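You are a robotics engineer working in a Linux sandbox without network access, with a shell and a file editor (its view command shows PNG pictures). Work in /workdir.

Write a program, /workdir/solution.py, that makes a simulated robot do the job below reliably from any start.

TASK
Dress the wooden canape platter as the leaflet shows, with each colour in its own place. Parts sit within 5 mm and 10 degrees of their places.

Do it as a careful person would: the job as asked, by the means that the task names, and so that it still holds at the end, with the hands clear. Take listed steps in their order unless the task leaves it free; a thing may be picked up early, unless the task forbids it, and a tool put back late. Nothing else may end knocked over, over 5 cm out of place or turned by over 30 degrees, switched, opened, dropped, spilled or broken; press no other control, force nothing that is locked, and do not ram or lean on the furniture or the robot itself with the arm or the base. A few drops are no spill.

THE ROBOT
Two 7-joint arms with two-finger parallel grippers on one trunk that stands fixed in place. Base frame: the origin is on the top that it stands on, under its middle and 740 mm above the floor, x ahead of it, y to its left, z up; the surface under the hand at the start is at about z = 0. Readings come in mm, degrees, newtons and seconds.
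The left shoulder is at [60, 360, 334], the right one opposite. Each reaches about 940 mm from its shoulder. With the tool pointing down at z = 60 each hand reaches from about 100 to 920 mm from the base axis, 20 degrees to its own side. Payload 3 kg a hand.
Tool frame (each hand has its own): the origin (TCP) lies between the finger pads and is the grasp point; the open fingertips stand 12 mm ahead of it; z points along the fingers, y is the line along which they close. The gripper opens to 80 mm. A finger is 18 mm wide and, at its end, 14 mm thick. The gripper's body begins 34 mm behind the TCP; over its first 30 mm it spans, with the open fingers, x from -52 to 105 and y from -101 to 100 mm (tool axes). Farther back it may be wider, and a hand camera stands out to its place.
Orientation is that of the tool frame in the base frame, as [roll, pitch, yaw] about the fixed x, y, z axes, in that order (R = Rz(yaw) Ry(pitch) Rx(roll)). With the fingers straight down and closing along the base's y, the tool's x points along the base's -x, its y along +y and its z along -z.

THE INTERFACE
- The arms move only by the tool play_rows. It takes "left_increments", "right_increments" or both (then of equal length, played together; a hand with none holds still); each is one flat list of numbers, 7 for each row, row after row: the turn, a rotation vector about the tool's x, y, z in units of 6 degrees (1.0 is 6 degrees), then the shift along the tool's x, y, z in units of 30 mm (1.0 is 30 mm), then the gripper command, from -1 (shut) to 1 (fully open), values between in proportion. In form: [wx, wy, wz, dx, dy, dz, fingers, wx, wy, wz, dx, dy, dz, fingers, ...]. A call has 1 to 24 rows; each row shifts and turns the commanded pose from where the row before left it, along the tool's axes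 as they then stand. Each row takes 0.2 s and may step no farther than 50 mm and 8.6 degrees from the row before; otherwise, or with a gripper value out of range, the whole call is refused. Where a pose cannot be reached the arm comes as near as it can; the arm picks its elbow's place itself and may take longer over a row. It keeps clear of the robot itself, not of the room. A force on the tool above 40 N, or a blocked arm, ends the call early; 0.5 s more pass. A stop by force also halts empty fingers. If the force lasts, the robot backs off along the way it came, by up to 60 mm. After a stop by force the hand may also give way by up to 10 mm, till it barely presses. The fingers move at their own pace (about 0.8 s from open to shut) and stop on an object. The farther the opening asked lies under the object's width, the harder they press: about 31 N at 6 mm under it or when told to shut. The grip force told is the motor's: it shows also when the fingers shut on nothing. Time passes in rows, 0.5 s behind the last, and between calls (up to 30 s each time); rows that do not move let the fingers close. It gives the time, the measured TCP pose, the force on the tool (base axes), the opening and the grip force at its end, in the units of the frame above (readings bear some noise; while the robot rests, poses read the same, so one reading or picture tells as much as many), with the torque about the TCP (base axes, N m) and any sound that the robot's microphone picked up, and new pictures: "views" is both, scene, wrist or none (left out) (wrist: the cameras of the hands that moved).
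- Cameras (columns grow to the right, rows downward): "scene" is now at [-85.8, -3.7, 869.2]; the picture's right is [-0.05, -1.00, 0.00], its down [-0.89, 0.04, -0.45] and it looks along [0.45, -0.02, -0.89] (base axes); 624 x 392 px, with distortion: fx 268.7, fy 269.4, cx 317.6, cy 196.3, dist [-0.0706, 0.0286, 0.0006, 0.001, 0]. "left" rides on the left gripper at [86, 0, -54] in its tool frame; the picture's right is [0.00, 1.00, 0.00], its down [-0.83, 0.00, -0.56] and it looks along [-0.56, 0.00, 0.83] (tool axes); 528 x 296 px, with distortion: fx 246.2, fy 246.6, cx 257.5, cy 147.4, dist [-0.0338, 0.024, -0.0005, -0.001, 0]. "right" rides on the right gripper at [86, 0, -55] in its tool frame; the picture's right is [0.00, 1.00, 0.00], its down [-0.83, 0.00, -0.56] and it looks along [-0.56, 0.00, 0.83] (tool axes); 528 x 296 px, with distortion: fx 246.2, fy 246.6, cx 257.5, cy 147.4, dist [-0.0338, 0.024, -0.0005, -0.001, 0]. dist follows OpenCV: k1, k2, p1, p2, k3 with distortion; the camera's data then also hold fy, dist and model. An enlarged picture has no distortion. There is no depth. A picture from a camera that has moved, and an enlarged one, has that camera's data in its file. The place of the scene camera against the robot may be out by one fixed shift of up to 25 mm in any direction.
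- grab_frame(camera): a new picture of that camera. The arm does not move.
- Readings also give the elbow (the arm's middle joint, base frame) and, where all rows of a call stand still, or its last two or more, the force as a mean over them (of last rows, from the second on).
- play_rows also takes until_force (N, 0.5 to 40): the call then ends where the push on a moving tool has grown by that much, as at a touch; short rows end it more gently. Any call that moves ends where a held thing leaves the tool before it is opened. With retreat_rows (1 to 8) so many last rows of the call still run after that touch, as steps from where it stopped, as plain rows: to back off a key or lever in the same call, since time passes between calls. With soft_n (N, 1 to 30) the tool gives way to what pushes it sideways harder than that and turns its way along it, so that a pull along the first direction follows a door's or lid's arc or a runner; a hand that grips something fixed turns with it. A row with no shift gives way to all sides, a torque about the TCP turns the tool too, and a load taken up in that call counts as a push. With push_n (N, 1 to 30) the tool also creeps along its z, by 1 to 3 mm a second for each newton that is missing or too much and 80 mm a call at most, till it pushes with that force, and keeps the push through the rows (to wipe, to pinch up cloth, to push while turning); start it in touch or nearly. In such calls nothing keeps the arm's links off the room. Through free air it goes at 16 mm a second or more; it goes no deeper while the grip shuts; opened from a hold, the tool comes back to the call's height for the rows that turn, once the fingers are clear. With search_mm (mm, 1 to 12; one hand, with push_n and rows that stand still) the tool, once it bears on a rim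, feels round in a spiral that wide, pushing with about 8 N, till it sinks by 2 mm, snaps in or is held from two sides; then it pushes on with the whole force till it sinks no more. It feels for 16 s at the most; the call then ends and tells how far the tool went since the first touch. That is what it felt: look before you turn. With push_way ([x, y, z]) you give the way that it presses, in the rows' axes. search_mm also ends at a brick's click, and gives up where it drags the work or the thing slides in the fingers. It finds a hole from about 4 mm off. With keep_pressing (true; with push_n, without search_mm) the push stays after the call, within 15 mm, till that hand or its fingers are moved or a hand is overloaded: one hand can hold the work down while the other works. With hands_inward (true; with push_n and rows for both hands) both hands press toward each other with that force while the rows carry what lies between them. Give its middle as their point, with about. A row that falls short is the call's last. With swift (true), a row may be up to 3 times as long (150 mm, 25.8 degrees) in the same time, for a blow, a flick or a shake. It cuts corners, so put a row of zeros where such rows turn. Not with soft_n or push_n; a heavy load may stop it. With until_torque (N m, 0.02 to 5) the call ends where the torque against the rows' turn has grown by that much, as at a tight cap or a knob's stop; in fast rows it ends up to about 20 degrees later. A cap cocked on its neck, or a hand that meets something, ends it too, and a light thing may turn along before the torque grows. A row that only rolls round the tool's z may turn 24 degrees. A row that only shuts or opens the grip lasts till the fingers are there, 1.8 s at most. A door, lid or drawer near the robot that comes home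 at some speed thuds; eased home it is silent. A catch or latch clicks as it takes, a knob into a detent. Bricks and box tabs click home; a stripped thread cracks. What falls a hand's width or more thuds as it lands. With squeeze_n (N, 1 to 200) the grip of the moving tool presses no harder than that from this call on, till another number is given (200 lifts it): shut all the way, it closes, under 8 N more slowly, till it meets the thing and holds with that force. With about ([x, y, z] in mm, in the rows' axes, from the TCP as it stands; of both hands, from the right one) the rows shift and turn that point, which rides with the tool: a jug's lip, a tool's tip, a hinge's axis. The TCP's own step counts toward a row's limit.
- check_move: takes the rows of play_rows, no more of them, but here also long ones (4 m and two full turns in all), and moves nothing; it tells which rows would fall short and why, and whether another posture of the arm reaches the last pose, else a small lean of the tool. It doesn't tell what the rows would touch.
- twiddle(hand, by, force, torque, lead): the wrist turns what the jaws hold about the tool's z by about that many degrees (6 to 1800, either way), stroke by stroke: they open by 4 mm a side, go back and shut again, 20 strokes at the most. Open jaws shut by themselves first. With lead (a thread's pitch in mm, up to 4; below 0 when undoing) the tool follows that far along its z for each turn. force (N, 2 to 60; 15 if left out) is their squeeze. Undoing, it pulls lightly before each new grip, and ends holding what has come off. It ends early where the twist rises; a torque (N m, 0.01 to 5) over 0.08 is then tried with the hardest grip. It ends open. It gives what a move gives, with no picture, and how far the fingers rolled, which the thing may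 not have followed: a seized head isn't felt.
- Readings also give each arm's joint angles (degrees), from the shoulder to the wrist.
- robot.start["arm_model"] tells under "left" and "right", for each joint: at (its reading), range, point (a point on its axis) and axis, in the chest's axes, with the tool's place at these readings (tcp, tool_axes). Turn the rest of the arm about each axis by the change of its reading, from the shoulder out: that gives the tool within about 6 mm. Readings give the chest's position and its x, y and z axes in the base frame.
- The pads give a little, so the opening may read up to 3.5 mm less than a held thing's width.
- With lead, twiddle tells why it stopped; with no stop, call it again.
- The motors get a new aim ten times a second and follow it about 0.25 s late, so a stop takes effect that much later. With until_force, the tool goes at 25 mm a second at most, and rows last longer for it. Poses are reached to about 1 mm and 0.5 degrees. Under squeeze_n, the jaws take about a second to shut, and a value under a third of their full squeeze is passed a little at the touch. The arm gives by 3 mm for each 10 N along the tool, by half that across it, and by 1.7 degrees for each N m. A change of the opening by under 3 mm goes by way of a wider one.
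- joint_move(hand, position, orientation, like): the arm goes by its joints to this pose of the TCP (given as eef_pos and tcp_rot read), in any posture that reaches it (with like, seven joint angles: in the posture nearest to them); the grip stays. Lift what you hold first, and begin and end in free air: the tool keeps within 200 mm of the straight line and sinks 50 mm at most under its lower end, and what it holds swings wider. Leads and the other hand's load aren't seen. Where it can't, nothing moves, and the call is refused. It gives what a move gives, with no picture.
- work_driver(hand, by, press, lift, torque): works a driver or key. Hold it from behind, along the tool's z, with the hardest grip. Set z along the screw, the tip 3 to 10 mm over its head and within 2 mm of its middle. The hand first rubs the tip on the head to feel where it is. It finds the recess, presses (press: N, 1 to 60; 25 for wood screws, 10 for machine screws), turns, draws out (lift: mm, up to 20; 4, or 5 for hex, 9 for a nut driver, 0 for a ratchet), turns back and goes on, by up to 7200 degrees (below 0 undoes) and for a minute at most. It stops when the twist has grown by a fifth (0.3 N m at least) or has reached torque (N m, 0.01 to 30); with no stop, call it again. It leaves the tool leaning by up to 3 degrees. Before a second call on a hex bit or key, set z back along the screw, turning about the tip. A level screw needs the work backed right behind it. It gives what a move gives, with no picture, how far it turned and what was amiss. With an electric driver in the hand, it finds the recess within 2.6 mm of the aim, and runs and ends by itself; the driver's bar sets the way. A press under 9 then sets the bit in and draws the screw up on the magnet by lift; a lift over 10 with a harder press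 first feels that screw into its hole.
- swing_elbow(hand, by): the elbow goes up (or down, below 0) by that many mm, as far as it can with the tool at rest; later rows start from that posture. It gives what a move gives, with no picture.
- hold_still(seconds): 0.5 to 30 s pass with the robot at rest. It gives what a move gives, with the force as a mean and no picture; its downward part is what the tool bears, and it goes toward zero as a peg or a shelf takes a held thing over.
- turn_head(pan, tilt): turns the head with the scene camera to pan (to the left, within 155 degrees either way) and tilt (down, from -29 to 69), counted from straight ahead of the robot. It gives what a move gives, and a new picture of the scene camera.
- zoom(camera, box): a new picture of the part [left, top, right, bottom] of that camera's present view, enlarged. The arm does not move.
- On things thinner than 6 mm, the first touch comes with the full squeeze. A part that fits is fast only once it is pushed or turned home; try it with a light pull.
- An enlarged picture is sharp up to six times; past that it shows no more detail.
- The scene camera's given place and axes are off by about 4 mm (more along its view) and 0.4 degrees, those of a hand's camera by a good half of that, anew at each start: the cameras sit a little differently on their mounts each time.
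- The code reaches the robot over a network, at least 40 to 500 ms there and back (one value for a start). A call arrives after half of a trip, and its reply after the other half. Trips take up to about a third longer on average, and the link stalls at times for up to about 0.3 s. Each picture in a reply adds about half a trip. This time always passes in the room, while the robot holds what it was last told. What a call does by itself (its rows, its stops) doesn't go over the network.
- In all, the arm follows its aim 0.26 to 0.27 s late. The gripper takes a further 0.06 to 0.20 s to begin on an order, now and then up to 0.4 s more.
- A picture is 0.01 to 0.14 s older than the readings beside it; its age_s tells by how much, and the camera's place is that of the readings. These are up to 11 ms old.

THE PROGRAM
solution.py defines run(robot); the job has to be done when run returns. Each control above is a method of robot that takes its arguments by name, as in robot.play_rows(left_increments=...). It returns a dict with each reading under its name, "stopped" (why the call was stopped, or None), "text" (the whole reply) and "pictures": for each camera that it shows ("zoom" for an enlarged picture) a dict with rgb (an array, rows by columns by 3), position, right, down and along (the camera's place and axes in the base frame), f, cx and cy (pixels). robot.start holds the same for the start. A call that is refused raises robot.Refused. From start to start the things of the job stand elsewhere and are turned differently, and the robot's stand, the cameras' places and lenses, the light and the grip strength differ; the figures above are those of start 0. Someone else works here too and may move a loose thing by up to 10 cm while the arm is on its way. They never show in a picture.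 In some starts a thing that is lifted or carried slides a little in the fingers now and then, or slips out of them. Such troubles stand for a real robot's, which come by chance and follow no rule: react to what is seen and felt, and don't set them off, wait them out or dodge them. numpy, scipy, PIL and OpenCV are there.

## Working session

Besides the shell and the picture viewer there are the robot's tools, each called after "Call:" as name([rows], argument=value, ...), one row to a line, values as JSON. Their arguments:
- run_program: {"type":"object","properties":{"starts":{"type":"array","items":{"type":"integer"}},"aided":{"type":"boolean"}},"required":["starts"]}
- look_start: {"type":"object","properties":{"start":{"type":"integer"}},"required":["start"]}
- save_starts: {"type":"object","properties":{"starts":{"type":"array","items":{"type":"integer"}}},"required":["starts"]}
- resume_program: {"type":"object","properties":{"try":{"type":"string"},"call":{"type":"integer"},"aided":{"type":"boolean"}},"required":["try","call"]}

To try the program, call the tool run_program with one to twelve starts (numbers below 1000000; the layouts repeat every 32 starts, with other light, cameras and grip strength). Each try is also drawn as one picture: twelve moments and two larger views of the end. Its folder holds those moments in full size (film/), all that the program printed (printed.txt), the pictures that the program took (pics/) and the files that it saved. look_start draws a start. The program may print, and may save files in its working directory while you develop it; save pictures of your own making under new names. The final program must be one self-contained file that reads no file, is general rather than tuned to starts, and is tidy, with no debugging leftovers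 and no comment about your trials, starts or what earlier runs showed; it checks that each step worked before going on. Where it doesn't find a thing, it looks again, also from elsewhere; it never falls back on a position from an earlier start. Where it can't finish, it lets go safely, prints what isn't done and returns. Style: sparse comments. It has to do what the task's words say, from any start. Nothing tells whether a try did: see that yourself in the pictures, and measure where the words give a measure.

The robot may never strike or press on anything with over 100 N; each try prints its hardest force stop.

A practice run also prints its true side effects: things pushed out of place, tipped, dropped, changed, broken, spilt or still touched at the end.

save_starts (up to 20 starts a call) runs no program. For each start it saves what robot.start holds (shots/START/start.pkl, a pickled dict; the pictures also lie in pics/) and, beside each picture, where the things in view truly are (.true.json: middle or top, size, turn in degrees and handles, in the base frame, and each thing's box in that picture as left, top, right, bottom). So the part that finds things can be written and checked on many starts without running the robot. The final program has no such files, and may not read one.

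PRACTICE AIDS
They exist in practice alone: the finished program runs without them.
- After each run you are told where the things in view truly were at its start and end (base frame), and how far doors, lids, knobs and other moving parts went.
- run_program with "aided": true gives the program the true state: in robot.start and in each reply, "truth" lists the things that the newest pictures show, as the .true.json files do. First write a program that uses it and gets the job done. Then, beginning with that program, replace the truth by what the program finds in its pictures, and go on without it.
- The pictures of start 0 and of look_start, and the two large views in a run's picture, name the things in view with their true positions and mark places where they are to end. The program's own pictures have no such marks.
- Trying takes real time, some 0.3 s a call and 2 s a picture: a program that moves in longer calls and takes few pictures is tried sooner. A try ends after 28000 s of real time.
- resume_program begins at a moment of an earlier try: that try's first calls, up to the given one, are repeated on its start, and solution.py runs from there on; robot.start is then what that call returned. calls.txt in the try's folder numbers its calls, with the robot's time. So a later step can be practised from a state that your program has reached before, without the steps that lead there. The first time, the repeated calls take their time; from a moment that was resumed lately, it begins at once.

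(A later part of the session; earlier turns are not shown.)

```bash
cd /workdir; cat src/i_hand.py src/k_work.py
```

```text
# ---------------------------------------------------------------- moving and looking

PARKED = np.array([0.0, -34, 0, 109, 0, 120, 0])
SQUEEZE = 10


class Trouble(Exception):
    """A step did not work out."""


class NoWay(Trouble):
    """The arm cannot get there; nothing has happened."""


class Slipped(Trouble):
    def __init__(self, text, place):
        super().__init__(text)
        self.place = place * [1, 1, 0]


class Link:
    """The robot and its latest readings."""

    def __init__(self, robot):
        self.robot, self.state = robot, robot.start

    def ask(self, control, **arguments):
        try:
            return getattr(self.robot, control)(**arguments)
        except self.robot.Refused as refusal:
            raise NoWay(f"{control} was refused: {refusal}") from None

    def call(self, control, **arguments):
        self.state = self.ask(control, **arguments)
        return self.state["stopped"]


class Hand:
    def __init__(self, link, name):
        self.link, self.name, self.arm = link, name, Arm(link.state, name)
        self.grip, self.held, self.taken, self.tint = 80.0, None, None, None
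        self.mount = camera_mount(link.state["pictures"][name], self.pose, self.opening)

    @property
    def pose(self):
        angles = self.link.state[f"{self.name}_tcp_rot"]
        return np.array(self.link.state[f"{self.name}_eef_pos"]), turn("xyz", angles)

    @property
    def joints(self):
        return np.array(self.link.state[f"{self.name}_joint angles"])

    @property
    def opening(self):
        return self.link.state[f"{self.name}_opening"]

    @property
    def parked(self):
        return length(self.pose[0] - self.arm.pose(PARKED)[0][0]) < 15

    @property
    def load(self):
        """The held part in the base frame."""
        p, R = self.pose
        return self.held.moved(R, p)

    def move(self, control, **arguments):
        """Tells why the move was stopped, if it was. A part that has only shifted in the fingers counts as held."""
        stopped = self.link.call(control, **arguments)
        if self.held and stopped and "left the tool" in stopped:
            self.link.call("hold_still", seconds=1.5)
            note("left", self.opening)
        if self.held and self.opening < 5:
            kind, self.held = self.held.kind, None
            raise Slipped(f"the {kind} slipped out of the fingers", self.pose[0])
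        return stopped

    def rows(self, rows, **options):
        flat = [float(value) for row in rows for value in (*row, self.grip / 40 - 1)]
        return self.move("play_rows", **{f"{self.name}_increments": flat}, **options)

    def line(self, p, R=None, step=20, **options):
        """Move straight to a pose; tells why the move was stopped, if it was."""
        here, axes = self.pose
        spin = np.zeros(3) if R is None else Rotation.from_matrix(axes.T @ R).as_rotvec(degrees=True)
        count = int(min(max(length(p - here) / step, length(spin) / 5) + 1, 24))
        rows = []
        for _ in range(count):
            rows.append([*(spin / count / 6), *((p - here) @ axes / count / 30)])
            axes = axes @ Rotation.from_rotvec(spin / count, degrees=True).as_matrix()
        return self.rows(rows, **options)

    def rise(self, by, step=20):
        if stopped := self.line(self.pose[0] + by * UP, step=step):
            raise Trouble(stopped)

    def set_fingers(self, opening):
        if abs(min(opening, 80) - self.grip) > 0.5:
            self.grip = min(opening, 80)
            self.rows([np.zeros(6)] * 2, squeeze_n=SQUEEZE)

    def joint_move(self, goal):
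        """Go straight through joint space, in steps short enough to leave the robot no other way."""
        start = self.joints
        if np.abs(goal - start).max() < 0.3:
            return
        for q in np.linspace(start, goal, int(np.abs((goal - start) / [40, 40, 50, 40, 70, 70, 120]).max()) + 2)[1:]:
            (p,), (R,) = self.arm.pose(q)
            try:
                stopped = self.move("joint_move", hand=self.name, position=p.tolist(), like=q.tolist(),
                                    orientation=Rotation.from_matrix(R).as_euler("xyz", degrees=True).tolist())
            except NoWay:  # rows go where the robot refuses to plan by its joints
                poses = zip(*self.arm.pose(np.linspace(self.joints, q, 6)[1:]))
                stopped = next(filter(None, (self.line(*pose) for pose in poses)), None)
                if not stopped and length(self.pose[0] - p) > 6:
                    raise
            if stopped:
                raise Trouble(stopped)

    def view(self):
        picture = self.link.ask("grab_frame", camera=self.name)["pictures"][self.name]
        view = View(picture, self.pose, self.opening, self.mount, self.tint)
        if self.tint is None:
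            self.tint = view.tint
        return view

    def enlarged(self, view, point, radius):
        """An enlarged picture of what lies around a point in this hand's present view."""
        middle, half = view.project(point), radius * view.focal / length(view.position - point)
        box = np.clip([middle - half, middle + half], 0, view.open.shape[::-1]).astype(int)
        picture = self.link.ask("zoom", camera=self.name, box=box.ravel().tolist())["pictures"]["zoom"]
        return View(picture, self.pose, self.opening, (self.mount[0], self.pose[1].T @ camera_axes(picture)), self.tint)


# ---------------------------------------------------------------- the job

class Job(Scout):
    def __init__(self, robot):
        super().__init__(robot)
        self.failed_at, self.lost_at = [], None

    def failures(self, part):
        return sum(length(part.middle - place) < 25 for place in self.failed_at)

    def plan(self, part, target, hands, rough=None):
        """The hand that best brings the part to target, and its stop; no stop if none can take it up."""
        return self.cheapest([(hand, self.planner(hand).transfer(part, target, hand.joints, rough)) for hand in hands])

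    def cheapest(self, options):
        return min(options, key=lambda option: option[1].cost + self.change_cost(option[0]) if option[1] else FAR)

    def choose(self, target):
        """The part to deal with next for a target; those that have given trouble come last."""
        world = self.world

        def candidates():
            return [part for part in world.loose if part.kind == target.kind]

        def hemmed_in(cone):
            rest = [part for part in world.loose if part is cone] + [target]
            return not any(self.planner(hand).amid(rest).pick_up(cone, makeshift_holds(cone), hand.joints, limit=7.5)
                           for hand in self.hands)

        self.search(candidates, self.lost_at)
        if not candidates():
            raise Trouble(f"no {target.kind} is to be found")
        near = sorted(world.loose, key=lambda part: length(part.middle - target.middle))
        for part in near:  # a cone in its hole stands in the way of getting at those that lie close by
            if part.shape == target.shape == "cone" and length(part.middle - target.middle) < 240:
                if part.lying and self.failures(part) < 2 and hemmed_in(part):
                    return part
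        return min((part for part in near if part.kind == target.kind), key=self.failures)

    def study(self, part, target):
        """Look closely at a part. Gives it as now seen, with the best hand and stop for picking it up."""
        world, kind = self.world, part.kind
        place = self.lost_at = part.middle
        hand, stop = self.plan(part, target, self.hands)
        view = self.look(place, 250, [hand] if stop else None)
        self.settle_leaflets(view, place)
        world.take_stock(view)
        if part in world.loose:  # too much of it is hidden to find it afresh
            world.loose.remove(part)
            world.loose += [seen for seen in [fit_resting(view, part)] if seen.score > 0.4]
        part = min((part for part in world.loose if part.kind == kind), key=lambda part: length(part.middle - place), default=None)
        if part is None or length(part.middle - place) > 130:
            raise Trouble(f"the {kind} has gone from its place")
        if part.shape == "cup" and kind in world.tumbled and abs(part.axis[2]) > 0.8:
            part = self.which_way_up(part)
        hand, stop = self.plan(part, target, [hand], roughness(view))
        if stop is None or stop.cost > 9:
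            hand, stop = self.plan(part, target, self.hands, roughness(view))
        bearable = DETOUR + 7 + self.failures(part) if part.rolls else FUTILE
        if (part.lying or part.shape != "cone") and (stop is None or stop.cost > bearable):
            rolling = self.cheapest([(each, self.planner(each).roll(part, each.joints)) for each in self.hands])
            note("rather roll", stop and round(stop.cost, 1), rolling[1] and rolling[1].stroke)
            hand, stop = rolling if rolling[1] else (hand, stop)
        note("plan", part.kind, hand.name, part.middle, stop and (round(stop.cost, 1), stop.direct, stop.R[:, 2].round(2) * 100, round(stop.opening)))
        return part, hand, stop

    def which_way_up(self, cup):
        """A standing cup, upright or upside down as a close look shows it."""
        view = self.look(cup.middle, 220)
        hand = min(self.hands, key=lambda hand: length(hand.pose[0] - view.tool[0]))
        if open_above(hand.enlarged(view, cup.middle + 10 * UP, 20), cup) == cup.lying:
            self.world.loose.remove(cup)
            cup = cup.reversed()
            self.world.loose.append(cup)
        note("way up", cup.kind, cup.axis)
        return cup

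    def settle_leaflets(self, view, place):
        """Refine the place of a leaflet that stands near the work."""
        world = self.world
        for k, leaflet in enumerate(world.leaflets):
            if leaflet_block(leaflet).distance(place) < 140:
                bare = copy(view)
                bare.open = view.unmasked
                bare = bare.without(world.loose)
                fitted, (share,) = fit_outline([bare], leaflet_outline, leaflet, [0.5, 0.5, 0.08], [5, 3, 2])
                note("leaflet", k, leaflet, fitted - leaflet, share)
                if share > 0.5:
                    world.leaflets[k] = fitted

    def lower(self, hand, p, R):
        """Go straight down to a pose, feeling for a touch; tells how far above it the hand stopped."""
        hand.line(p + max(hand.pose[0][2] - p[2], 8) * UP, R)
        touch = hand.line(p + 8 * UP, R, step=2.5, until_force=3)
        if not touch:
            hand.line(p + 7 * UP, R)
            touch = hand.line(p, R, step=1, until_force=3)
        miss = hand.pose[0] - p
        note("lowered", miss, bool(touch))
        return miss[2] if length(miss[:2]) < 3 else HOVER

    def approach(self, hand, stop):
        if not hand.held:
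            hand.set_fingers(stop.opening)
        try:
            self.travel(hand, stop.hover)
        except NoWay:
            self.world.blocked.append((stop.p, stop.R))
            raise

    def roll(self, hand, part, stop):
        """Roll or drag a part out of a place where the fingers cannot get round it."""
        self.approach(hand, stop)
        if self.lower(hand, stop.p + 4 * UP, stop.R) < 3:
            start = stop.p - stop.stroke / 2
            hand.line(start + 4 * UP, stop.R, step=2, until_force=3)
            hand.line(start - 8 * UP, stop.R, step=1, until_force=3)
            note("touched", hand.pose[0] - start)
            hand.line(hand.pose[0] + stop.stroke / 2, step=1.5, push_n=2, push_way=(-UP @ stop.R).tolist())
            note("pressed", hand.pose[0] - stop.p, hand.link.state[hand.name + "_ft_force"])
            hand.line(hand.pose[0] + stop.stroke / 2, step=2, until_force=8)
            note("rolled", hand.pose[0] - stop.p, hand.link.state[hand.name + "_ft_force"])
            part.foot = part.foot + stop.stroke / 3
        else:
            self.world.blocked.append((stop.p, stop.R))
        hand.rise(HOVER, step=10)

    def aim(self, hand, part, stop):
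        """A last look from over a stop; gives the part as seen, and the stop's pose made to fit it."""
        view = hand.view()
        seen = fit_part([view], part, [4, 4, 1.2] + ([1, 4] if part.lying else [0.5, 0.5]), [8, 4, 2])
        note("hover", seen, view)
        if seen.score < 0.3 / max(self.failures(part), 1) or length(seen.middle - part.middle) > 6:
            self.world.loose.remove(part)
            raise Trouble(f"the {part.kind} is no longer where it was")
        R = swing(part.axis, seen.axis) @ stop.R
        p = seen.middle + R @ stop.R.T @ (stop.p - part.middle)
        p[2] = max(p[2], stop.p[2] - 1)
        return seen, p, R

    def pick_up(self, hand, part, stop):
        world = self.world
        self.approach(hand, stop)
        world.blocked.append((stop.p, stop.R))  # until it has worked
        seen, p, R = self.aim(hand, part, stop)
        short = self.lower(hand, p, R)
        if short > 3.5 and stop.opening > stop.span + 6:  # a finger may get past if it stays close to the part
            hand.rise(4)
            hand.set_fingers(stop.span + 4)
            short = self.lower(hand, p, R)
        if short > 3.5:
            hand.line(p + HOVER * UP, R)
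            raise Trouble(f"the fingers do not get down to the {part.kind}")
        hand.set_fingers(0)
        world.loose.remove(part)
        note("shut", hand.opening)
        if abs(hand.opening + 1 - stop.width) > (7.5 if part.shape == "cone" else 3.5):
            hand.set_fingers(stop.opening)
            hand.rise(HOVER)
            raise Trouble(f"the {part.kind} was not caught")
        hand.held, hand.taken = in_tool(seen, *hand.pose), R
        hand.held.foot[1] -= (hand.held.foot - hand.held.axis * (hand.held.foot @ hand.held.axis))[1]
        hand.rise(HOVER, step=10)
        world.blocked.pop()

    def check_hold(self, hand):
        """Look how the part sits in the fingers. Gives the picture, and whether the part has slid."""
        view, expected, (p, R) = hand.view(), hand.load, hand.pose
        plain = expected.shape in ("tart", "cup")
        seen = near = fit_part([view], expected, [2 if plain else 0.5, 0.3, 0.6, 0.5, 0.3], [6, 4, 4], R)
        if near.score < 0.5 and expected.shape != "cone":  # too little of a held cone shows; a touch tells if it has slid
            pivot, slack = p + PAD * R[:, 2], [3, 0.5, 3] + ([4, 1] if plain else [0.1, 0.1])
            turns = [R @ turn("y", swung) @ R.T for swung in ((0, -12, 12, -25, 25) if plain else (0,))]
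            fits = [fit_part([view], expected.moved(T, pivot - T @ pivot), slack, [14, 6, 4], R) for T in turns]
            seen = max(fits, key=lambda fit: fit.score - angle(fit.axis, expected.axis) / 150)
        note("held", seen, view, hand, near.score)
        clearly, shift = seen.score > max(near.score + 0.25, 0.55), length(seen.middle - expected.middle)
        slid = (clearly or (seen.score > 0.6 and shift > 1.5)) if plain else (clearly and shift > 3.5)
        if slid:
            hand.held = in_tool(seen, p, R)
        return view.without([hand.load]), slid

    def release(self, hand, stop):
        hand.held = None
        hand.set_fingers(stop.opening)
        hand.rise(HOVER, step=10)

    def put_aside(self, hand):
        """Lay the held part on a free spot of the table."""
        R = hand.taken if hand.held.shape == "cone" else swing(hand.held.axis, UP)
        stop = self.planner(hand).aside(hand.held, R, hand.joints)
        note("aside", stop.p)
        self.approach(hand, stop)
        self.lower(hand, stop.p - 2 * UP, stop.R)
        self.world.loose.append(hand.load)
        self.release(hand, stop)

    def set_down(self, hand, slot):
        world, sure = self.world, False
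        for _ in range(5):
            target = world.place(slot)
            stop = self.planner(hand).deliver(hand.held, target, hand.joints)
            if stop is None:
                break
            self.approach(hand, stop)
            view, slid = self.check_hold(hand)
            if slid:
                continue
            if not sure and not platter_shows(view.without(world.placed + world.loose), world.platter):
                sure = self.locate_platter()[0] < SHIFTED
                continue
            if self.lower(hand, stop.p, stop.R) < (10 if target.shape == "cone" else 4):
                return self.release(hand, stop)
            hand.line(stop.p + HOVER * UP, stop.R)
            if self.locate_platter()[0] < SHIFTED:
                break
        raise Trouble(f"the {slot.kind} does not go into its place")

    def sighting(self, slot, view):
        """A slot's part as the picture shows it, and how far it is from its place."""
        target = self.world.place(slot)
        seen = fit_part([view], target, [3, 3, 0.2, 0.1, 0.1], [8, 4, 2])
        note("placed", seen, view, target)
        return seen, length(seen.middle - target.middle) if seen.score > 0.3 else FAR

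    def confirm(self, slot, view):
        """Whether a slot's part is in its place. A doubt is settled from above; a part that sits badly counts as loose."""
        slot.filled = True
        for look in (lambda: view, lambda: self.locate_platter()[1], lambda: self.look(self.world.place(slot).middle, 190)):
            seen, off = self.sighting(slot, look())
            if off < (6 if seen.shape == "cone" else 3.8):
                return True
        slot.filled = False
        if off < FAR:
            self.world.loose.append(seen)
        self.lost_at = seen.middle
        return False

    def fill(self, slot):
        """One go at filling a slot; what lies in its way is taken off first."""
        target = self.world.place(slot)
        bulk = target.balls()
        strays = [part for part in self.world.loose if (part.distance(bulk[:, :3]) < bulk[:, 3] + 5).any()]
        part = max(strays, key=lambda part: part.middle[2]) if strays else self.choose(target)
        self.failed_at.append(part.middle)
        part, hand, stop = self.study(part, target)
        if stop is None:
            raise Trouble(f"no hand can take up the {part.kind}")
        if stop.stroke is not None:
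            return self.roll(hand, part, stop)
        self.pick_up(hand, part, stop)
        if not stop.direct or part.kind != slot.kind or len(strays) > 1:
            return self.put_aside(hand)
        self.set_down(hand, slot)
        if not self.confirm(slot, hand.view()):
            raise Trouble(f"the {slot.kind} does not sit in its place")

    def recover(self, trouble):
        """After a mishap, get the hands empty and clear; if it came with a part in hand, see what the platter holds."""
        upset = any(hand.held for hand in self.hands)
        for _ in range(8):
            print(trouble)
            if isinstance(trouble, Slipped):
                upset, self.lost_at = True, trouble.place
            try:
                for hand in self.hands:
                    if hand.pose[0][2] < 70:
                        hand.rise(HOVER, step=10)
                    if hand.held:
                        self.put_aside(hand)
                return upset and self.inspect()
            except Trouble as next_trouble:
                trouble = next_trouble
        raise trouble

    def inspect(self):
        """See from above what the platter holds; a fallen part may have landed in place, or knocked another off."""
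        world = self.world
        _, view = self.locate_platter()
        for top, upcoming in list(world.stacks()):
            astray = upcoming and upcoming.kind in world.lacking() and SHAPE[upcoming.kind] != "cup"
            seen, off = self.sighting(upcoming, view) if astray else (None, FAR)
            if off < 3 and seen.score > 0.6:
                upcoming.filled = True
            elif top and not self.confirm(top, view):
                print(f"the {top.kind} has left its place")
                world.tumbled.add(top.kind)
        world.take_stock(view)

    def dress(self):
        self.take_in_room()
        self.locate_platter([[hand] for hand in self.hands])
        for hand in reversed(self.hands):
            with suppress(NoWay):
                self.calibrate(hand)
        world = self.world
        self.search(lambda: not world.lacking())
        note("stock", world)
        tries = dict.fromkeys(world.slots, 0)
        while step := next((step for step in world.steps if not all(slot.filled for slot in step)), None):
            slot = min((slot for slot in step if not slot.filled), key=lambda slot: tries[slot] // 3)
            tries[slot] += 1
            if tries[slot] > 18:
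                raise Trouble(f"the {slot.kind} cannot be put in its place")
            try:
                self.fill(slot)
                if all(slot.filled for slot in step):
                    self.inspect()
            except Trouble as trouble:
                world.tumbled.add(slot.kind)
                self.recover(trouble)

    def leave(self):
        """Let go of anything still held, as low as it will go, and take the hands away."""
        for hand in self.hands:
            with suppress(Trouble):
                if hand.held:
                    hand.line(hand.pose[0] - hand.load.bottom * UP, until_force=3)
                    hand.held = None
                    hand.set_fingers(hand.opening + 15)
                    hand.rise(HOVER)
            with suppress(Trouble):
                self.travel(hand, PARKED)


def run(robot):
    job = Job(robot)
    try:
        job.dress()
    except Trouble as trouble:
        print("Giving up:", trouble)
    if job.world is None:
        return print("Not done: nothing is on the platter.")
    job.leave()
    missing = [slot.kind for slot in job.world.slots if not slot.filled]
    print(f"Not done: the platter lacks {', '.join(missing)}." if missing else "The platter is dressed.")
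```

```bash
cd /workdir; ls runs/046_start672; cat runs/046_start672/printed.txt; grep -n -i -B3 -A12 mozz runs/046_start672/log.txt | head -120; python tmp/t51.py 046
```

```text
calls.txt
film
film.png
log.txt
out.pkl
pics
printed.txt
solution.py
the mozzarella does not sit in its place
The platter is dressed.
11-[69s v13]   stock beetroot [ 471.2 -260.7   14.6] tilt 0.1 yaw 33.3 0.97 407
12-[69s v13]   stock cucumber [498.  -67.1  11.1] tilt 0.0 yaw -109.2 0.71 416
13-[69s v13]   stock beetroot [128.4 -41.1  10.7] tilt 0.1 yaw -121.5 1.00 420
14:[69s v13]   stock mozzarella [ 182.3 -188.3   11.2] tilt 0.0 yaw 134.5 1.00 437
15:[69s v13]   stock mozzarella [ 103.  -222.3   11.2] tilt 0.0 yaw 33.9 1.00 443
16-[69s v13]   stock tomato [ 219.5 -397.8   11. ] tilt 0.0 yaw 118.5 1.00 538
17-[69s v13]   stock tomato [ 215.6 -298.4   11.3] tilt 0.0 yaw -176.0 1.00 483
18-[69s v13]   stock avocado [208.1 103.3  11.6] tilt 79.5 yaw 178.2 1.00 464
19-[69s v13]   stock tart [268.7   2.5   8.4] tilt 0.1 yaw -141.0 0.97 454
20-[69s v13]   stock cucumber [267.3 -78.5  10.6] tilt 0.0 yaw 171.6 0.90 445
21-[74s v14] plan tart left [268.7   2.    7.8] (np.float64(3.3), True, array([   0.,    0., -100.]), 73)
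22-[80s v15] hover tart left [268.6   2.3   8.3] tilt 0.1 yaw 168.7 score 0.94  
23-[89s v15] lowered [-0.3 -0.4  0.9] False
24-[92s v15] shut 47.7
25-[95s v16] held tart left [360.1 108.4  87.2] tilt 0.2 yaw -83.4 score 0.84  | shift(tool) [ 0.3  0.  -0.1] prior tilt 0.3 yaw -58.7  open 47.7 s0 0.84
26-[105s v16] lowered [ 0.5 -0.7  0.9] True
27-[108s v17] placed tart left [361.1 107.6  22.2] tilt 0.0 yaw -69.8 score 1.00  | off [ 1.1 -0.5 -0. ]
--
89-[413s v48] placed cucumber left [360.2  36.8  29.5] tilt 0.0 yaw 107.4 score 1.00  | off [0.1 0.8 0. ]
90-[413s v48] placed beetroot left [360.6 -35.   29.5] tilt 0.0 yaw 94.0 score 1.00  | off [0.4 1.  0. ]
91-[413s v48] placed cucumber left [ 359.8 -107.5   29.5] tilt 0.0 yaw -38.7 score 1.00  | off [-0.5  0.5  0. ]
92:[418s v49] plan mozzarella left [ 182.1 -188.2   11.4] (np.float64(2.9), True, array([   0.,    0., -100.]), 47)
93:[424s v50] hover mozzarella left [ 182.4 -188.4   11.7] tilt 0.0 yaw -78.1 score 1.00  
94-[433s v50] lowered [-0.4 -0.4  0.8] False
95-[436s v50] shut 21.5
96:[440s v51] held mozzarella left [359.5 108.8 111.1] tilt 0.1 yaw -15.1 score 0.80  | shift(tool) [0.5 0.1 0.4] prior tilt 0.1 yaw -16.8  open 21.5 s0 0.80
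97-[449s v51] lowered [-1.1 -0.5  0.5] True
98:[452s v52] placed mozzarella left [359.1 107.5  46.9] tilt 0.0 yaw 52.3 score 1.00  | off [-0.9 -0.6  0. ]
99-[461s v53] plan tomato left [ 214.9 -298.5   10.8] (np.float64(4.5), True, array([-16., -19., -97.]), 47)
100-[470s v54] hover tomato left [ 214.8 -298.7   10.8] tilt 0.0 yaw 78.8 score 1.00  
101-[480s v54] lowered [-0.  -0.4  0.6] False
102-[482s v54] shut 21.5
103-[488s v55] held tomato left [360.4  36.3 113.2] tilt 0.1 yaw -21.1 score 1.00  | shift(tool) [-0.  -0.1 -0.3] prior tilt 0.1 yaw -23.1  open 21.5 s0 1.00
104-[498s v55] lowered [ 0.1 -0.5 -0.1] False
105-[501s v56] placed tomato left [359.7  35.4  46.8] tilt 0.0 yaw 139.6 score 0.86  | off [-0.4 -0.6  0. ]
106:[513s v57] plan mozzarella left [ 103.3 -222.1   11.6] (np.float64(5.9), True, array([-45., -26., -86.]), 47)
107:[522s v58] hover mozzarella left [ 103.9 -222.1   11.5] tilt 0.0 yaw 102.7 score 0.40  
108-[532s v58] lowered [-0.6 -1.3 -0.3] False
109-[535s v58] shut 21.7
110:[541s v59] held mozzarella left [368.1 -36.4 115.4] tilt 0.1 yaw -35.5 score 0.67  | shift(tool) [ 6.5  0.2 -5. ] prior tilt 0.1 yaw -35.9  open 21.7 s0 0.12
111:[543s v60] held mozzarella left [358.3 -28.9 112.4] tilt 0.1 yaw -167.3 score 0.47  | shift(tool) [-4.5  0.1  6.2] prior tilt 0.1 yaw -166.8  open 21.7 s0 0.20
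112-[552s v60] lowered [ 0.3 -0.4  0.6] False
113:[556s v61] placed mozzarella left [359.7 -30.4  46.9] tilt 0.0 yaw -177.1 score 0.30  | off [-0.4  5.6  0.1]
114-[561s v62] platter [390.2   0.2 -90. ] 0.85 0.17175786742169902
115:[561s v62] placed mozzarella left [360.  -31.1  46.9] tilt 0.0 yaw -41.1 score 1.00  | off [-0.1  4.8  0. ]
116:[564s v63] placed mozzarella left [359.8 -30.7  46.9] tilt 0.0 yaw -175.3 score 1.00  | off [-0.4  5.3  0. ]
117:[564s v63] PRINT the mozzarella does not sit in its place
118:[566s v64] plan mozzarella left [359.9 -31.   47.5] (np.float64(5.2), True, array([   0.,   -0., -100.]), 47)
119:[574s v65] hover mozzarella left [360.  -30.3  48.1] tilt 0.0 yaw -134.9 score 1.00  
120-[584s v65] lowered [-0.2 -0.1 -1.2] False
121-[587s v65] shut 21.4
122:[590s v66] held mozzarella left [360.  -36.1 112.6] tilt 0.1 yaw -121.5 score 1.00  | shift(tool) [0.5 0.  0.3] prior tilt 0.1 yaw -121.9  open 21.4 s0 1.00
123-[600s v66] lowered [-0.1 -0.7  1.7] True
124:[603s v67] placed mozzarella left [359.5 -32.6  46.9] tilt 0.0 yaw -63.6 score 1.00  | off [-0.7  3.4  0. ]
125-[612s v68] plan tomato left [ 219.5 -397.4   10.8] (np.float64(5.9), True, array([-58., -33., -74.]), 47)
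126-[619s v69] hover tomato left [ 219.7 -397.4   10.9] tilt 0.0 yaw 136.0 score 1.00  
127-[628s v69] lowered [-1.2  0.3 -0.9] False
128-[631s v69] shut 22.0
129-[635s v70] held tomato left [ 360.2 -108.2  114.2] tilt 0.4 yaw 86.6 score 0.55  | shift(tool) [0.1 0.  0.1] prior tilt 0.4 yaw 85.8  open 22.0 s0 0.55
130-[637s v71] platter [390.1  -0.1 -89.9] 0.89 0.1670250427714113
131-[640s v72] held tomato left [ 360.1 -108.5  113.8] tilt 0.2 yaw 1.6 score 1.00  | shift(tool) [0.1 0.  0.2] prior tilt 0.2 yaw 1.0  open 22.0 s0 1.00
132-[649s v72] lowered [-0.9 -0.4  0.1] False
133-[652s v73] placed tomato left [ 359.7 -107.9   46.8] tilt 0.0 yaw -155.9 score 1.00  | off [-0.5  0.1  0. ]
134-[655s v74] platter [390.    0.4 -90.1] 0.94 0.45154594043090823
135:[655s v74] placed mozzarella left [358.7 108.   46.9] tilt 0.0 yaw -47.7 score 1.00  | off [-1.3 -0.   0. ]
136-[655s v74] placed tomato left [360.2  35.9  46.8] tilt 0.0 yaw -114.1 score 1.00  | off [ 0.2 -0.1 -0. ]
137:[655s v74] placed mozzarella left [359.6 -32.2  46.8] tilt 0.0 yaw -33.3 score 1.00  | off [-0.6  3.7  0. ]
138-[655s v74] placed tomato left [ 359.4 -108.2   46.8] tilt 0.0 yaw -166.1 score 1.00  | off [-0.8 -0.2 -0. ]
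139-[663s v75] leaflet 0 [577.6 -10.9  -0.9] [ 0.2 -0.2 -0. ] 0.8571428571428571
140-[663s v75] plan salmon left [514.5  51.8  11.3] (np.float64(19.7), False, array([-17.,  18., -97.]), 57)
141-[680s v76] hover salmon left [513.8  52.6  11.3] tilt 80.2 yaw -65.2 score 0.90  
142-[690s v76] lowered [ 1.  -0.2 -0.3] False
143-[693s v76] shut 22.3
144-[695s v76] aside [224.   9.  17.]
145-[707s v76] lowered [-0.1  1.2  1.3] True
146-[718s v77] plan salmon left [224.7   2.9  11. ] (np.float64(2.7), True, array([ -4.,  49., -87.]), 55)
147-[723s v78] hover salmon left [225.1   3.1  11.6] tilt 79.4 yaw -88.3 score 0.98  
148-[732s v78] lowered [-0.7  0.3 -0.4] False
149-[734s v78] shut 30.0
--
174-[935s v93] lowered [0.3 0.2 0.4] False
175-[939s v94] placed salmon left [ 435.6 -108.3   66.9] tilt 0.0 yaw -144.8 score 0.78  | off [ 1.3 -0.4 -0.1]
176-[947s v95] platter [390.3   0.1 -90. ] 0.84 0.23793990716801683
177:[947s v95] placed mozzarella left [358.5 107.6  46.8] tilt 0.0 yaw -25.6 score 1.00  | off [-1.5 -0.5  0. ]
178-[947s v95] placed tomato left [360.   35.5  46.8] tilt 0.0 yaw -153.4 score 1.00  | off [-0.1 -0.5 -0. ]
179:[947s v95] placed mozzarella left [359.5 -32.5  46.8] tilt 0.0 yaw -46.0 score 1.00  | off [-0.7  3.4  0. ]
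180-[947s v95] placed tomato left [ 357.3 -110.2   46.8] tilt 0.0 yaw 140.6 score 1.00  | off [-2.9 -2.2  0. ]
181-[947s v95] placed salmon left [434.6 107.5  67. ] tilt 0.0 yaw -32.5 score 0.73  | off [ 0.6 -0.7  0. ]
182-[947s v95] placed avocado left [434.3  36.4  67. ] tilt 0.0 yaw 58.8 score 0.71  | off [ 0.2  0.3 -0. ]
183-[947s v95] placed avocado left [434.4 -36.4  67. ] tilt 0.0 yaw -23.9 score 0.95  | off [ 0.3 -0.5  0. ]
184-[947s v95] placed salmon left [ 434.5 -107.4   67. ] tilt 0.0 yaw -0.0 score 0.81  | off [0.2 0.5 0. ]
185-[953s v95] PRINT The platter is dressed.
186-[953s v95] real 1209 cpu 135 MB 150
tart 48 mean [ 0.27 -0.15 -0.02  0.03  0.14  0.06  0.74] sd [0.66 0.66 0.49 0.57 0.57 0.33 0.39] max off 1.7
cup 48 mean [ 0.04  0.06 -0.07 -0.02  0.17  0.09  0.98] sd [0.58 0.62 0.65 0.5  0.65 0.38 0.58] max off 2.3
ball 49 mean [ 0.34 -0.1   0.   -0.04 -0.16 -0.03  1.02] sd [0.48 0.57 0.59 0.64 1.19 0.52 0.85] max off 5.6
   672 60 mozz l -31 F 0.6 -0.3 0.4 -0.2 -6.0 -0.4 5.6
   672 66 mozz l 0 T 1.7 -1.2 -0.7 0.3 3.3 -2.6 3.5
cone 48 mean [ 0.55  0.11  0.07  0.01  0.6  -0.11  1.05] sd [0.59 0.53 0.46 0.46 0.78 0.73 0.6 ] max off 2.8
   668 77 avoc r -50 F -0.0 -0.1 0.2 -0.0 2.4 -1.1 2.8
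   669 80 avoc l 80 T 1.6 1.0 -0.0 0.7 2.7 -0.3 2.7
```

```bash
cd /workdir; sed -n 60,92p runs/046_start672/log.txt; sed -n 149,176p runs/046_start672/log.txt; ls runs/046_start672/film; cat tmp/sv.py; cat src/z_dev.py
```

```text
[271s v33] shut 28.2
[276s v34] held beetroot left [360.5 108.4  97.1] tilt 0.1 yaw -122.3 score 0.89  | shift(tool) [-0.1  0.1 -0.4] prior tilt 0.0 yaw -118.4  open 28.2 s0 0.89
[285s v34] lowered [-0.3 -0.2 -0.7] False
[288s v35] placed beetroot left [359.2 108.   29.5] tilt 0.0 yaw 76.6 score 1.00  | off [-0.8 -0.1 -0. ]
[295s v36] plan cucumber left [266.1 -78.7  10.7] (np.float64(2.2), True, array([  -0.,   -0., -100.]), 53)
[300s v37] hover cucumber left [266.4 -79.   10.6] tilt 0.1 yaw 36.9 score 0.80  
[310s v37] lowered [-1.2 -0.1 -1.1] False
[313s v37] shut 28.9
[316s v38] held cucumber left [359.9  36.3  95.3] tilt 0.1 yaw 97.2 score 0.80  | shift(tool) [ 0.4  0.2 -0.4] prior tilt 0.1 yaw 57.0  open 28.9 s0 0.80
[325s v38] lowered [ 0.4 -0.  -0.5] False
[328s v39] placed cucumber left [360.2  36.2  29.5] tilt 0.0 yaw 112.9 score 1.00  | off [0.1 0.2 0. ]
[334s v40] leaflet 0 [577.4 -10.9  -0.9] [ 0.3 -0.   0. ] 0.48780487804878053
[334s v40] plan beetroot left [ 472.3 -260.7   14.5] (np.float64(2.3), True, array([  -0.,   -0., -100.]), 53)
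[339s v41] hover beetroot left [ 472.7 -260.5   14. ] tilt 0.1 yaw 64.1 score 0.97  
[349s v41] lowered [-0.2  0.2 -0.1] False
[351s v41] shut 28.7
[357s v42] held beetroot left [360.2 -36.   95.5] tilt 0.3 yaw 140.5 score 0.85  | shift(tool) [-0.1  0.3 -0.6] prior tilt 0.3 yaw 130.6  open 28.7 s0 0.85
[366s v42] lowered [ 0.5 -0.3  0.7] False
[369s v43] placed beetroot left [360.6 -35.1  29.5] tilt 0.0 yaw 30.2 score 1.00  | off [ 0.4  0.8 -0. ]
[374s v44] leaflet 0 [577.4 -10.9  -0.9] [ 0.2 -0.  -0. ] 0.8235294117647058
[374s v44] plan cucumber left [500.  -70.7  10.4] (np.float64(1.9), True, array([  -0.,   -0., -100.]), 53)
[379s v45] hover cucumber left [500.8 -69.9  10.2] tilt 0.1 yaw 32.8 score 0.67  
[388s v45] lowered [0.1 0.2 1.2] False
[391s v45] shut 29.1
[396s v46] held cucumber left [ 360.5 -107.7   95.5] tilt 0.2 yaw 94.6 score 1.00  | shift(tool) [ 0.6  0.  -0.6] prior tilt 0.1 yaw 83.7  open 29.1 s0 1.00
[406s v46] lowered [-0.1  0.2 -0. ] False
[409s v47] placed cucumber left [ 360.2 -107.4   29.5] tilt 0.0 yaw 94.8 score 1.00  | off [-0.   0.6  0. ]
[413s v48] platter [390.2   0.2 -90. ] 0.92 0.23518001606289327
[413s v48] placed beetroot left [359.1 108.4  29.5] tilt 0.0 yaw 176.8 score 0.93  | off [-0.8  0.3  0. ]
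[413s v48] placed cucumber left [360.2  36.8  29.5] tilt 0.0 yaw 107.4 score 1.00  | off [0.1 0.8 0. ]
[413s v48] placed beetroot left [360.6 -35.   29.5] tilt 0.0 yaw 94.0 score 1.00  | off [0.4 1.  0. ]
[413s v48] placed cucumber left [ 359.8 -107.5   29.5] tilt 0.0 yaw -38.7 score 1.00  | off [-0.5  0.5  0. ]
[418s v49] plan mozzarella left [ 182.1 -188.2   11.4] (np.float64(2.9), True, array([   0.,    0., -100.]), 47)
[734s v78] shut 30.0
[742s v79] held salmon left [434.6 108.3 131.6] tilt 0.3 yaw 127.6 score 0.90  | shift(tool) [0.4 0.2 0.2] prior tilt 0.2 yaw 104.4  open 30.0 s0 0.90
[751s v79] lowered [1.1 0.4 0.6] False
[754s v80] placed salmon left [435.8 108.2  66.9] tilt 0.0 yaw -79.6 score 0.91  | off [ 1.8  0.1 -0.1]
[766s v81] plan avocado right [208.6 102.8  12.7] (np.float64(3.9), True, array([ 47.,  -5., -88.]), 55)
[774s v82] hover avocado right [208.3 103.1  12.2] tilt 78.4 yaw 178.1 score 0.98  
[784s v82] lowered [-1.4  0.2  0. ] False
[786s v82] shut 29.8
[793s v83] held avocado right [434.4  36.3 132. ] tilt 0.3 yaw -23.5 score 1.00  | shift(tool) [-0.1 -0.1 -0.1] prior tilt 0.3 yaw -50.4  open 29.8 s0 1.00
[802s v83] lowered [ 0.1 -0.2 -0.1] False
[806s v84] placed avocado right [434.9  35.5  67. ] tilt 0.0 yaw 152.5 score 0.84  | off [ 0.9 -0.6 -0. ]
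[820s v85] plan avocado left [453.9 354.1  11.8] (np.float64(16.2), True, array([ -1., -10., -99.]), 42)
[845s v86] hover avocado left [454.  354.1  11.7] tilt 79.5 yaw -12.6 score 0.92  
[854s v86] lowered [0.8 0.4 0.5] False
[856s v86] shut 30.2
[866s v87] held avocado left [434.4 -36.4 132.7] tilt 0.3 yaw 24.7 score 0.77  | shift(tool) [-0.3  0.7 -0. ] prior tilt 0.3 yaw -17.2  open 30.2 s0 0.77
[871s v88] platter [390.3   0.1 -90. ] 0.82 0.3535984430456476
[875s v89] held avocado left [434.5 -36.1 133. ] tilt 0.4 yaw 128.8 score 0.74  | shift(tool) [-0.3  0.7 -0.1] prior tilt 0.3 yaw 166.5  open 30.2 s0 0.74
[885s v89] lowered [-0.4 -0.2  1. ] False
[888s v90] placed avocado left [433.9 -35.8  67. ] tilt 0.0 yaw -109.0 score 0.58  | off [-0.2  0.1 -0. ]
[898s v91] plan salmon left [367.9 410.   11.9] (np.float64(5.1), True, array([-49.,   6., -87.]), 46)
[904s v92] hover salmon left [367.8 409.7  11.7] tilt 78.3 yaw 9.7 score 0.98  
[913s v92] lowered [ 0.   0.9 -0.1] False
[915s v92] shut 29.5
[926s v93] held salmon left [ 434.5 -106.4  131.8] tilt 0.4 yaw -143.2 score 0.83  | shift(tool) [ 0.4 -0.7  0.2] prior tilt 0.0 yaw 64.7  open 29.5 s0 0.83
[935s v93] lowered [0.3 0.2 0.4] False
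[939s v94] placed salmon left [ 435.6 -108.3   66.9] tilt 0.0 yaw -144.8 score 0.78  | off [ 1.3 -0.4 -0.1]
[947s v95] platter [390.3   0.1 -90. ] 0.84 0.23793990716801683
00_0s.png
01_39s.png
02_74s.png
03_114s.png
04_169s.png
05_238s.png
06_299s.png
07_418s.png
08_580s.png
09_717s.png
10_842s.png
11_953s.png
# python tmp/sv.py run:idx,idx ...   shows views with noted outlines
exec(open('/workdir/tmp/dev.py').read())
ims=[]
for a in sys.argv[1:]:
    run,idx=a.split(':'); o=rawlog(run)
    for i in idx.split(','):
        e=o['log'][int(i)]; v=mkview(e,e['hand'],e['mount'],e['tint']); im=v.rgb.copy()
        g=np.clip(110/np.median(im),1,2); im=np.clip(im*g,0,255).astype(np.uint8)
        im[(cv2.Canny(unpack(e).astype(np.uint8)*255,50,100)>0)]=(0,0,255)
        for what,kind,foot,axis in e.get('notes',[]):
            for P,T,I,k in part_outline(Part(kind,foot,axis),v):
                for p,t in zip(v.project(P),T):
                    if t.any() and 0<=p[0]<527 and 0<=p[1]<295: cv2.circle(im,(int(p[0]+.5),int(p[1]+.5)),1,(255,0,255) if what=='prior' else (0,255,255),-1)
        text(im,f'{run} {i} {e["hand"]}'); ims.append(im)
sheet(ims,3 if len(ims)>4 else 2)


import pickle, time, traceback
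np.set_printoptions(precision=1, suppress=True, linewidth=200)
LOG, LINES, JOB, T0 = [], [], [], time.time()
KIND = {'tart shell': 'tart', 'beetroot cup': 'beetroot', 'cucumber cup': 'cucumber', 'mozzarella pearl': 'mozzarella', 'cherry tomato': 'tomato', 'salmon cone': 'salmon', 'avocado cone': 'avocado'}
_print = print
def log(*a):
    LINES.append(f"[{JOB[0].link.state['clock']:.0f}s v{len(LOG) - 1}] " + " ".join(str(x) for x in a) if JOB else str(a))
def print(*a):
    log("PRINT", *a); _print(*a)
def _dev_view(self):
    reply = self.link.robot.grab_frame(camera=self.name)
    picture = reply["pictures"][self.name]
    view = View(picture, self.pose, self.opening, self.mount, self.tint)
    if self.tint is None:
        self.tint = view.tint
    if LOG: LOG[-1]["open"] = np.packbits(LOG[-1].pop("view").open > 0)
    LOG.append(dict(pic={k: v for k, v in picture.items() if k != "rgb"}, hand=self.name, r={k: v for k, v in self.link.state.items() if k not in ("pictures", "arm_model")}, truth=reply.get("truth"), mount=self.mount, tint=self.tint, view=view, notes=[]))
    return view
Hand.view = _dev_view
_call = Link.call
def _dev_call(self, control, **a):
    try:
        s = _call(self, control, **a)
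    except Trouble as e:
        log("REFUSED", str(e)[:12], np.round(self.state[a["hand"] + "_joint angles"]) if "like" in a else "", np.round(a.get("like", 0)), np.round(a.get("position", 0))); raise
    if time.time() - T0 > 9000: raise RuntimeError("dev time limit")
    if control == "joint_move":
        d = np.array(self.state[a["hand"] + "_joint angles"]) - a["like"]
        if np.abs(d).max() > 8 and abs(d[0] + d[2]) + np.abs(d[3:]).max() > 8: log("posture", a["hand"], np.round(a["like"]), np.round(d))
    if s and "as was asked" not in s: log("stopped", control, s[:150])
    if "short" in self.state["text"]: log("short", control, [l for l in self.state["text"].split("\n") if "short" in l][0][:200])
    return s
Link.call = _dev_call
_init = Job.__init__
def _dev_init(self, robot):
    _init(self, robot); JOB.append(self)
Job.__init__ = _dev_init
def _true(part):
    T = [t for t in LOG[-1]["truth"] or [] if KIND.get(t["name"]) == part.kind]
    if not T: return None
    t = min(T, key=lambda t: length(part.middle - t["centre"]))
    return t
def _cmp(part):
    t = _true(part)
    return "" if t is None or length(part.middle - t["centre"]) > 60 else f"err {part.middle - t['centre']} true tilt {t.get('tilt')} yaw {t.get('yaw')}"
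def _ty(part): return f"tilt {angle(part.axis, UP):.1f} yaw {np.degrees(np.arctan2(part.axis[1], part.axis[0])):.1f}"
def note(what, *a):
    if what in ("hover", "held", "placed"):
        part = a[0]; extra = ""
        LOG[-1]["notes"].append((what, part.kind, part.foot, part.axis))
        if what == "held":
            p, R = a[2].pose; prior = a[2].held.moved(R, p)
            LOG[-1]["notes"].append(("prior", part.kind, prior.foot, prior.axis))
            extra = f"| shift(tool) {(part.middle - prior.middle) @ R} prior {_ty(prior)} {_cmp(prior)[:24]} open {a[2].opening} s0 {a[3]:.2f}"
        if what == "placed": extra = f"| off {part.middle - a[2].middle}"
        log(what, part.kind, LOG[-1]["hand"], part.middle, _ty(part), f"score {part.score:.2f}", _cmp(part), extra)
    elif what == "stock":
        log("platter", a[0].platter, [(t["centre"], t["yaw"]) for e in LOG for t in e["truth"] or [] if "platter" in t["name"]][-1:])
        for p in a[0].loose: log("  stock", p.kind, p.middle, _ty(p), f"{p.score:.2f} {p.seen_from:.0f}")
    else:
        log(what, *a)
_run = run
def run(robot):
    t0 = time.time()
    try:
        _run(robot)
    except Exception:
        _print(traceback.format_exc()[-700:]); log(traceback.format_exc())
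    finally:
        log("real", round(time.time() - t0), "cpu", round(time.process_time()), "MB", __import__("resource").getrusage(0).ru_maxrss // 1024)
        open("log.txt", "w").write("\n".join(LINES) + "\n")
        LOG[-1]["open"] = np.packbits(LOG[-1].pop("view").open > 0)
        w = JOB[0].world
        pickle.dump(dict(log=LOG, room=(w.back, w.right, w.leaflets, w.platter), wood=w.wood, trays=w.from_tray, clutter=w.from_clutter), open("out.pkl", "wb"))
```

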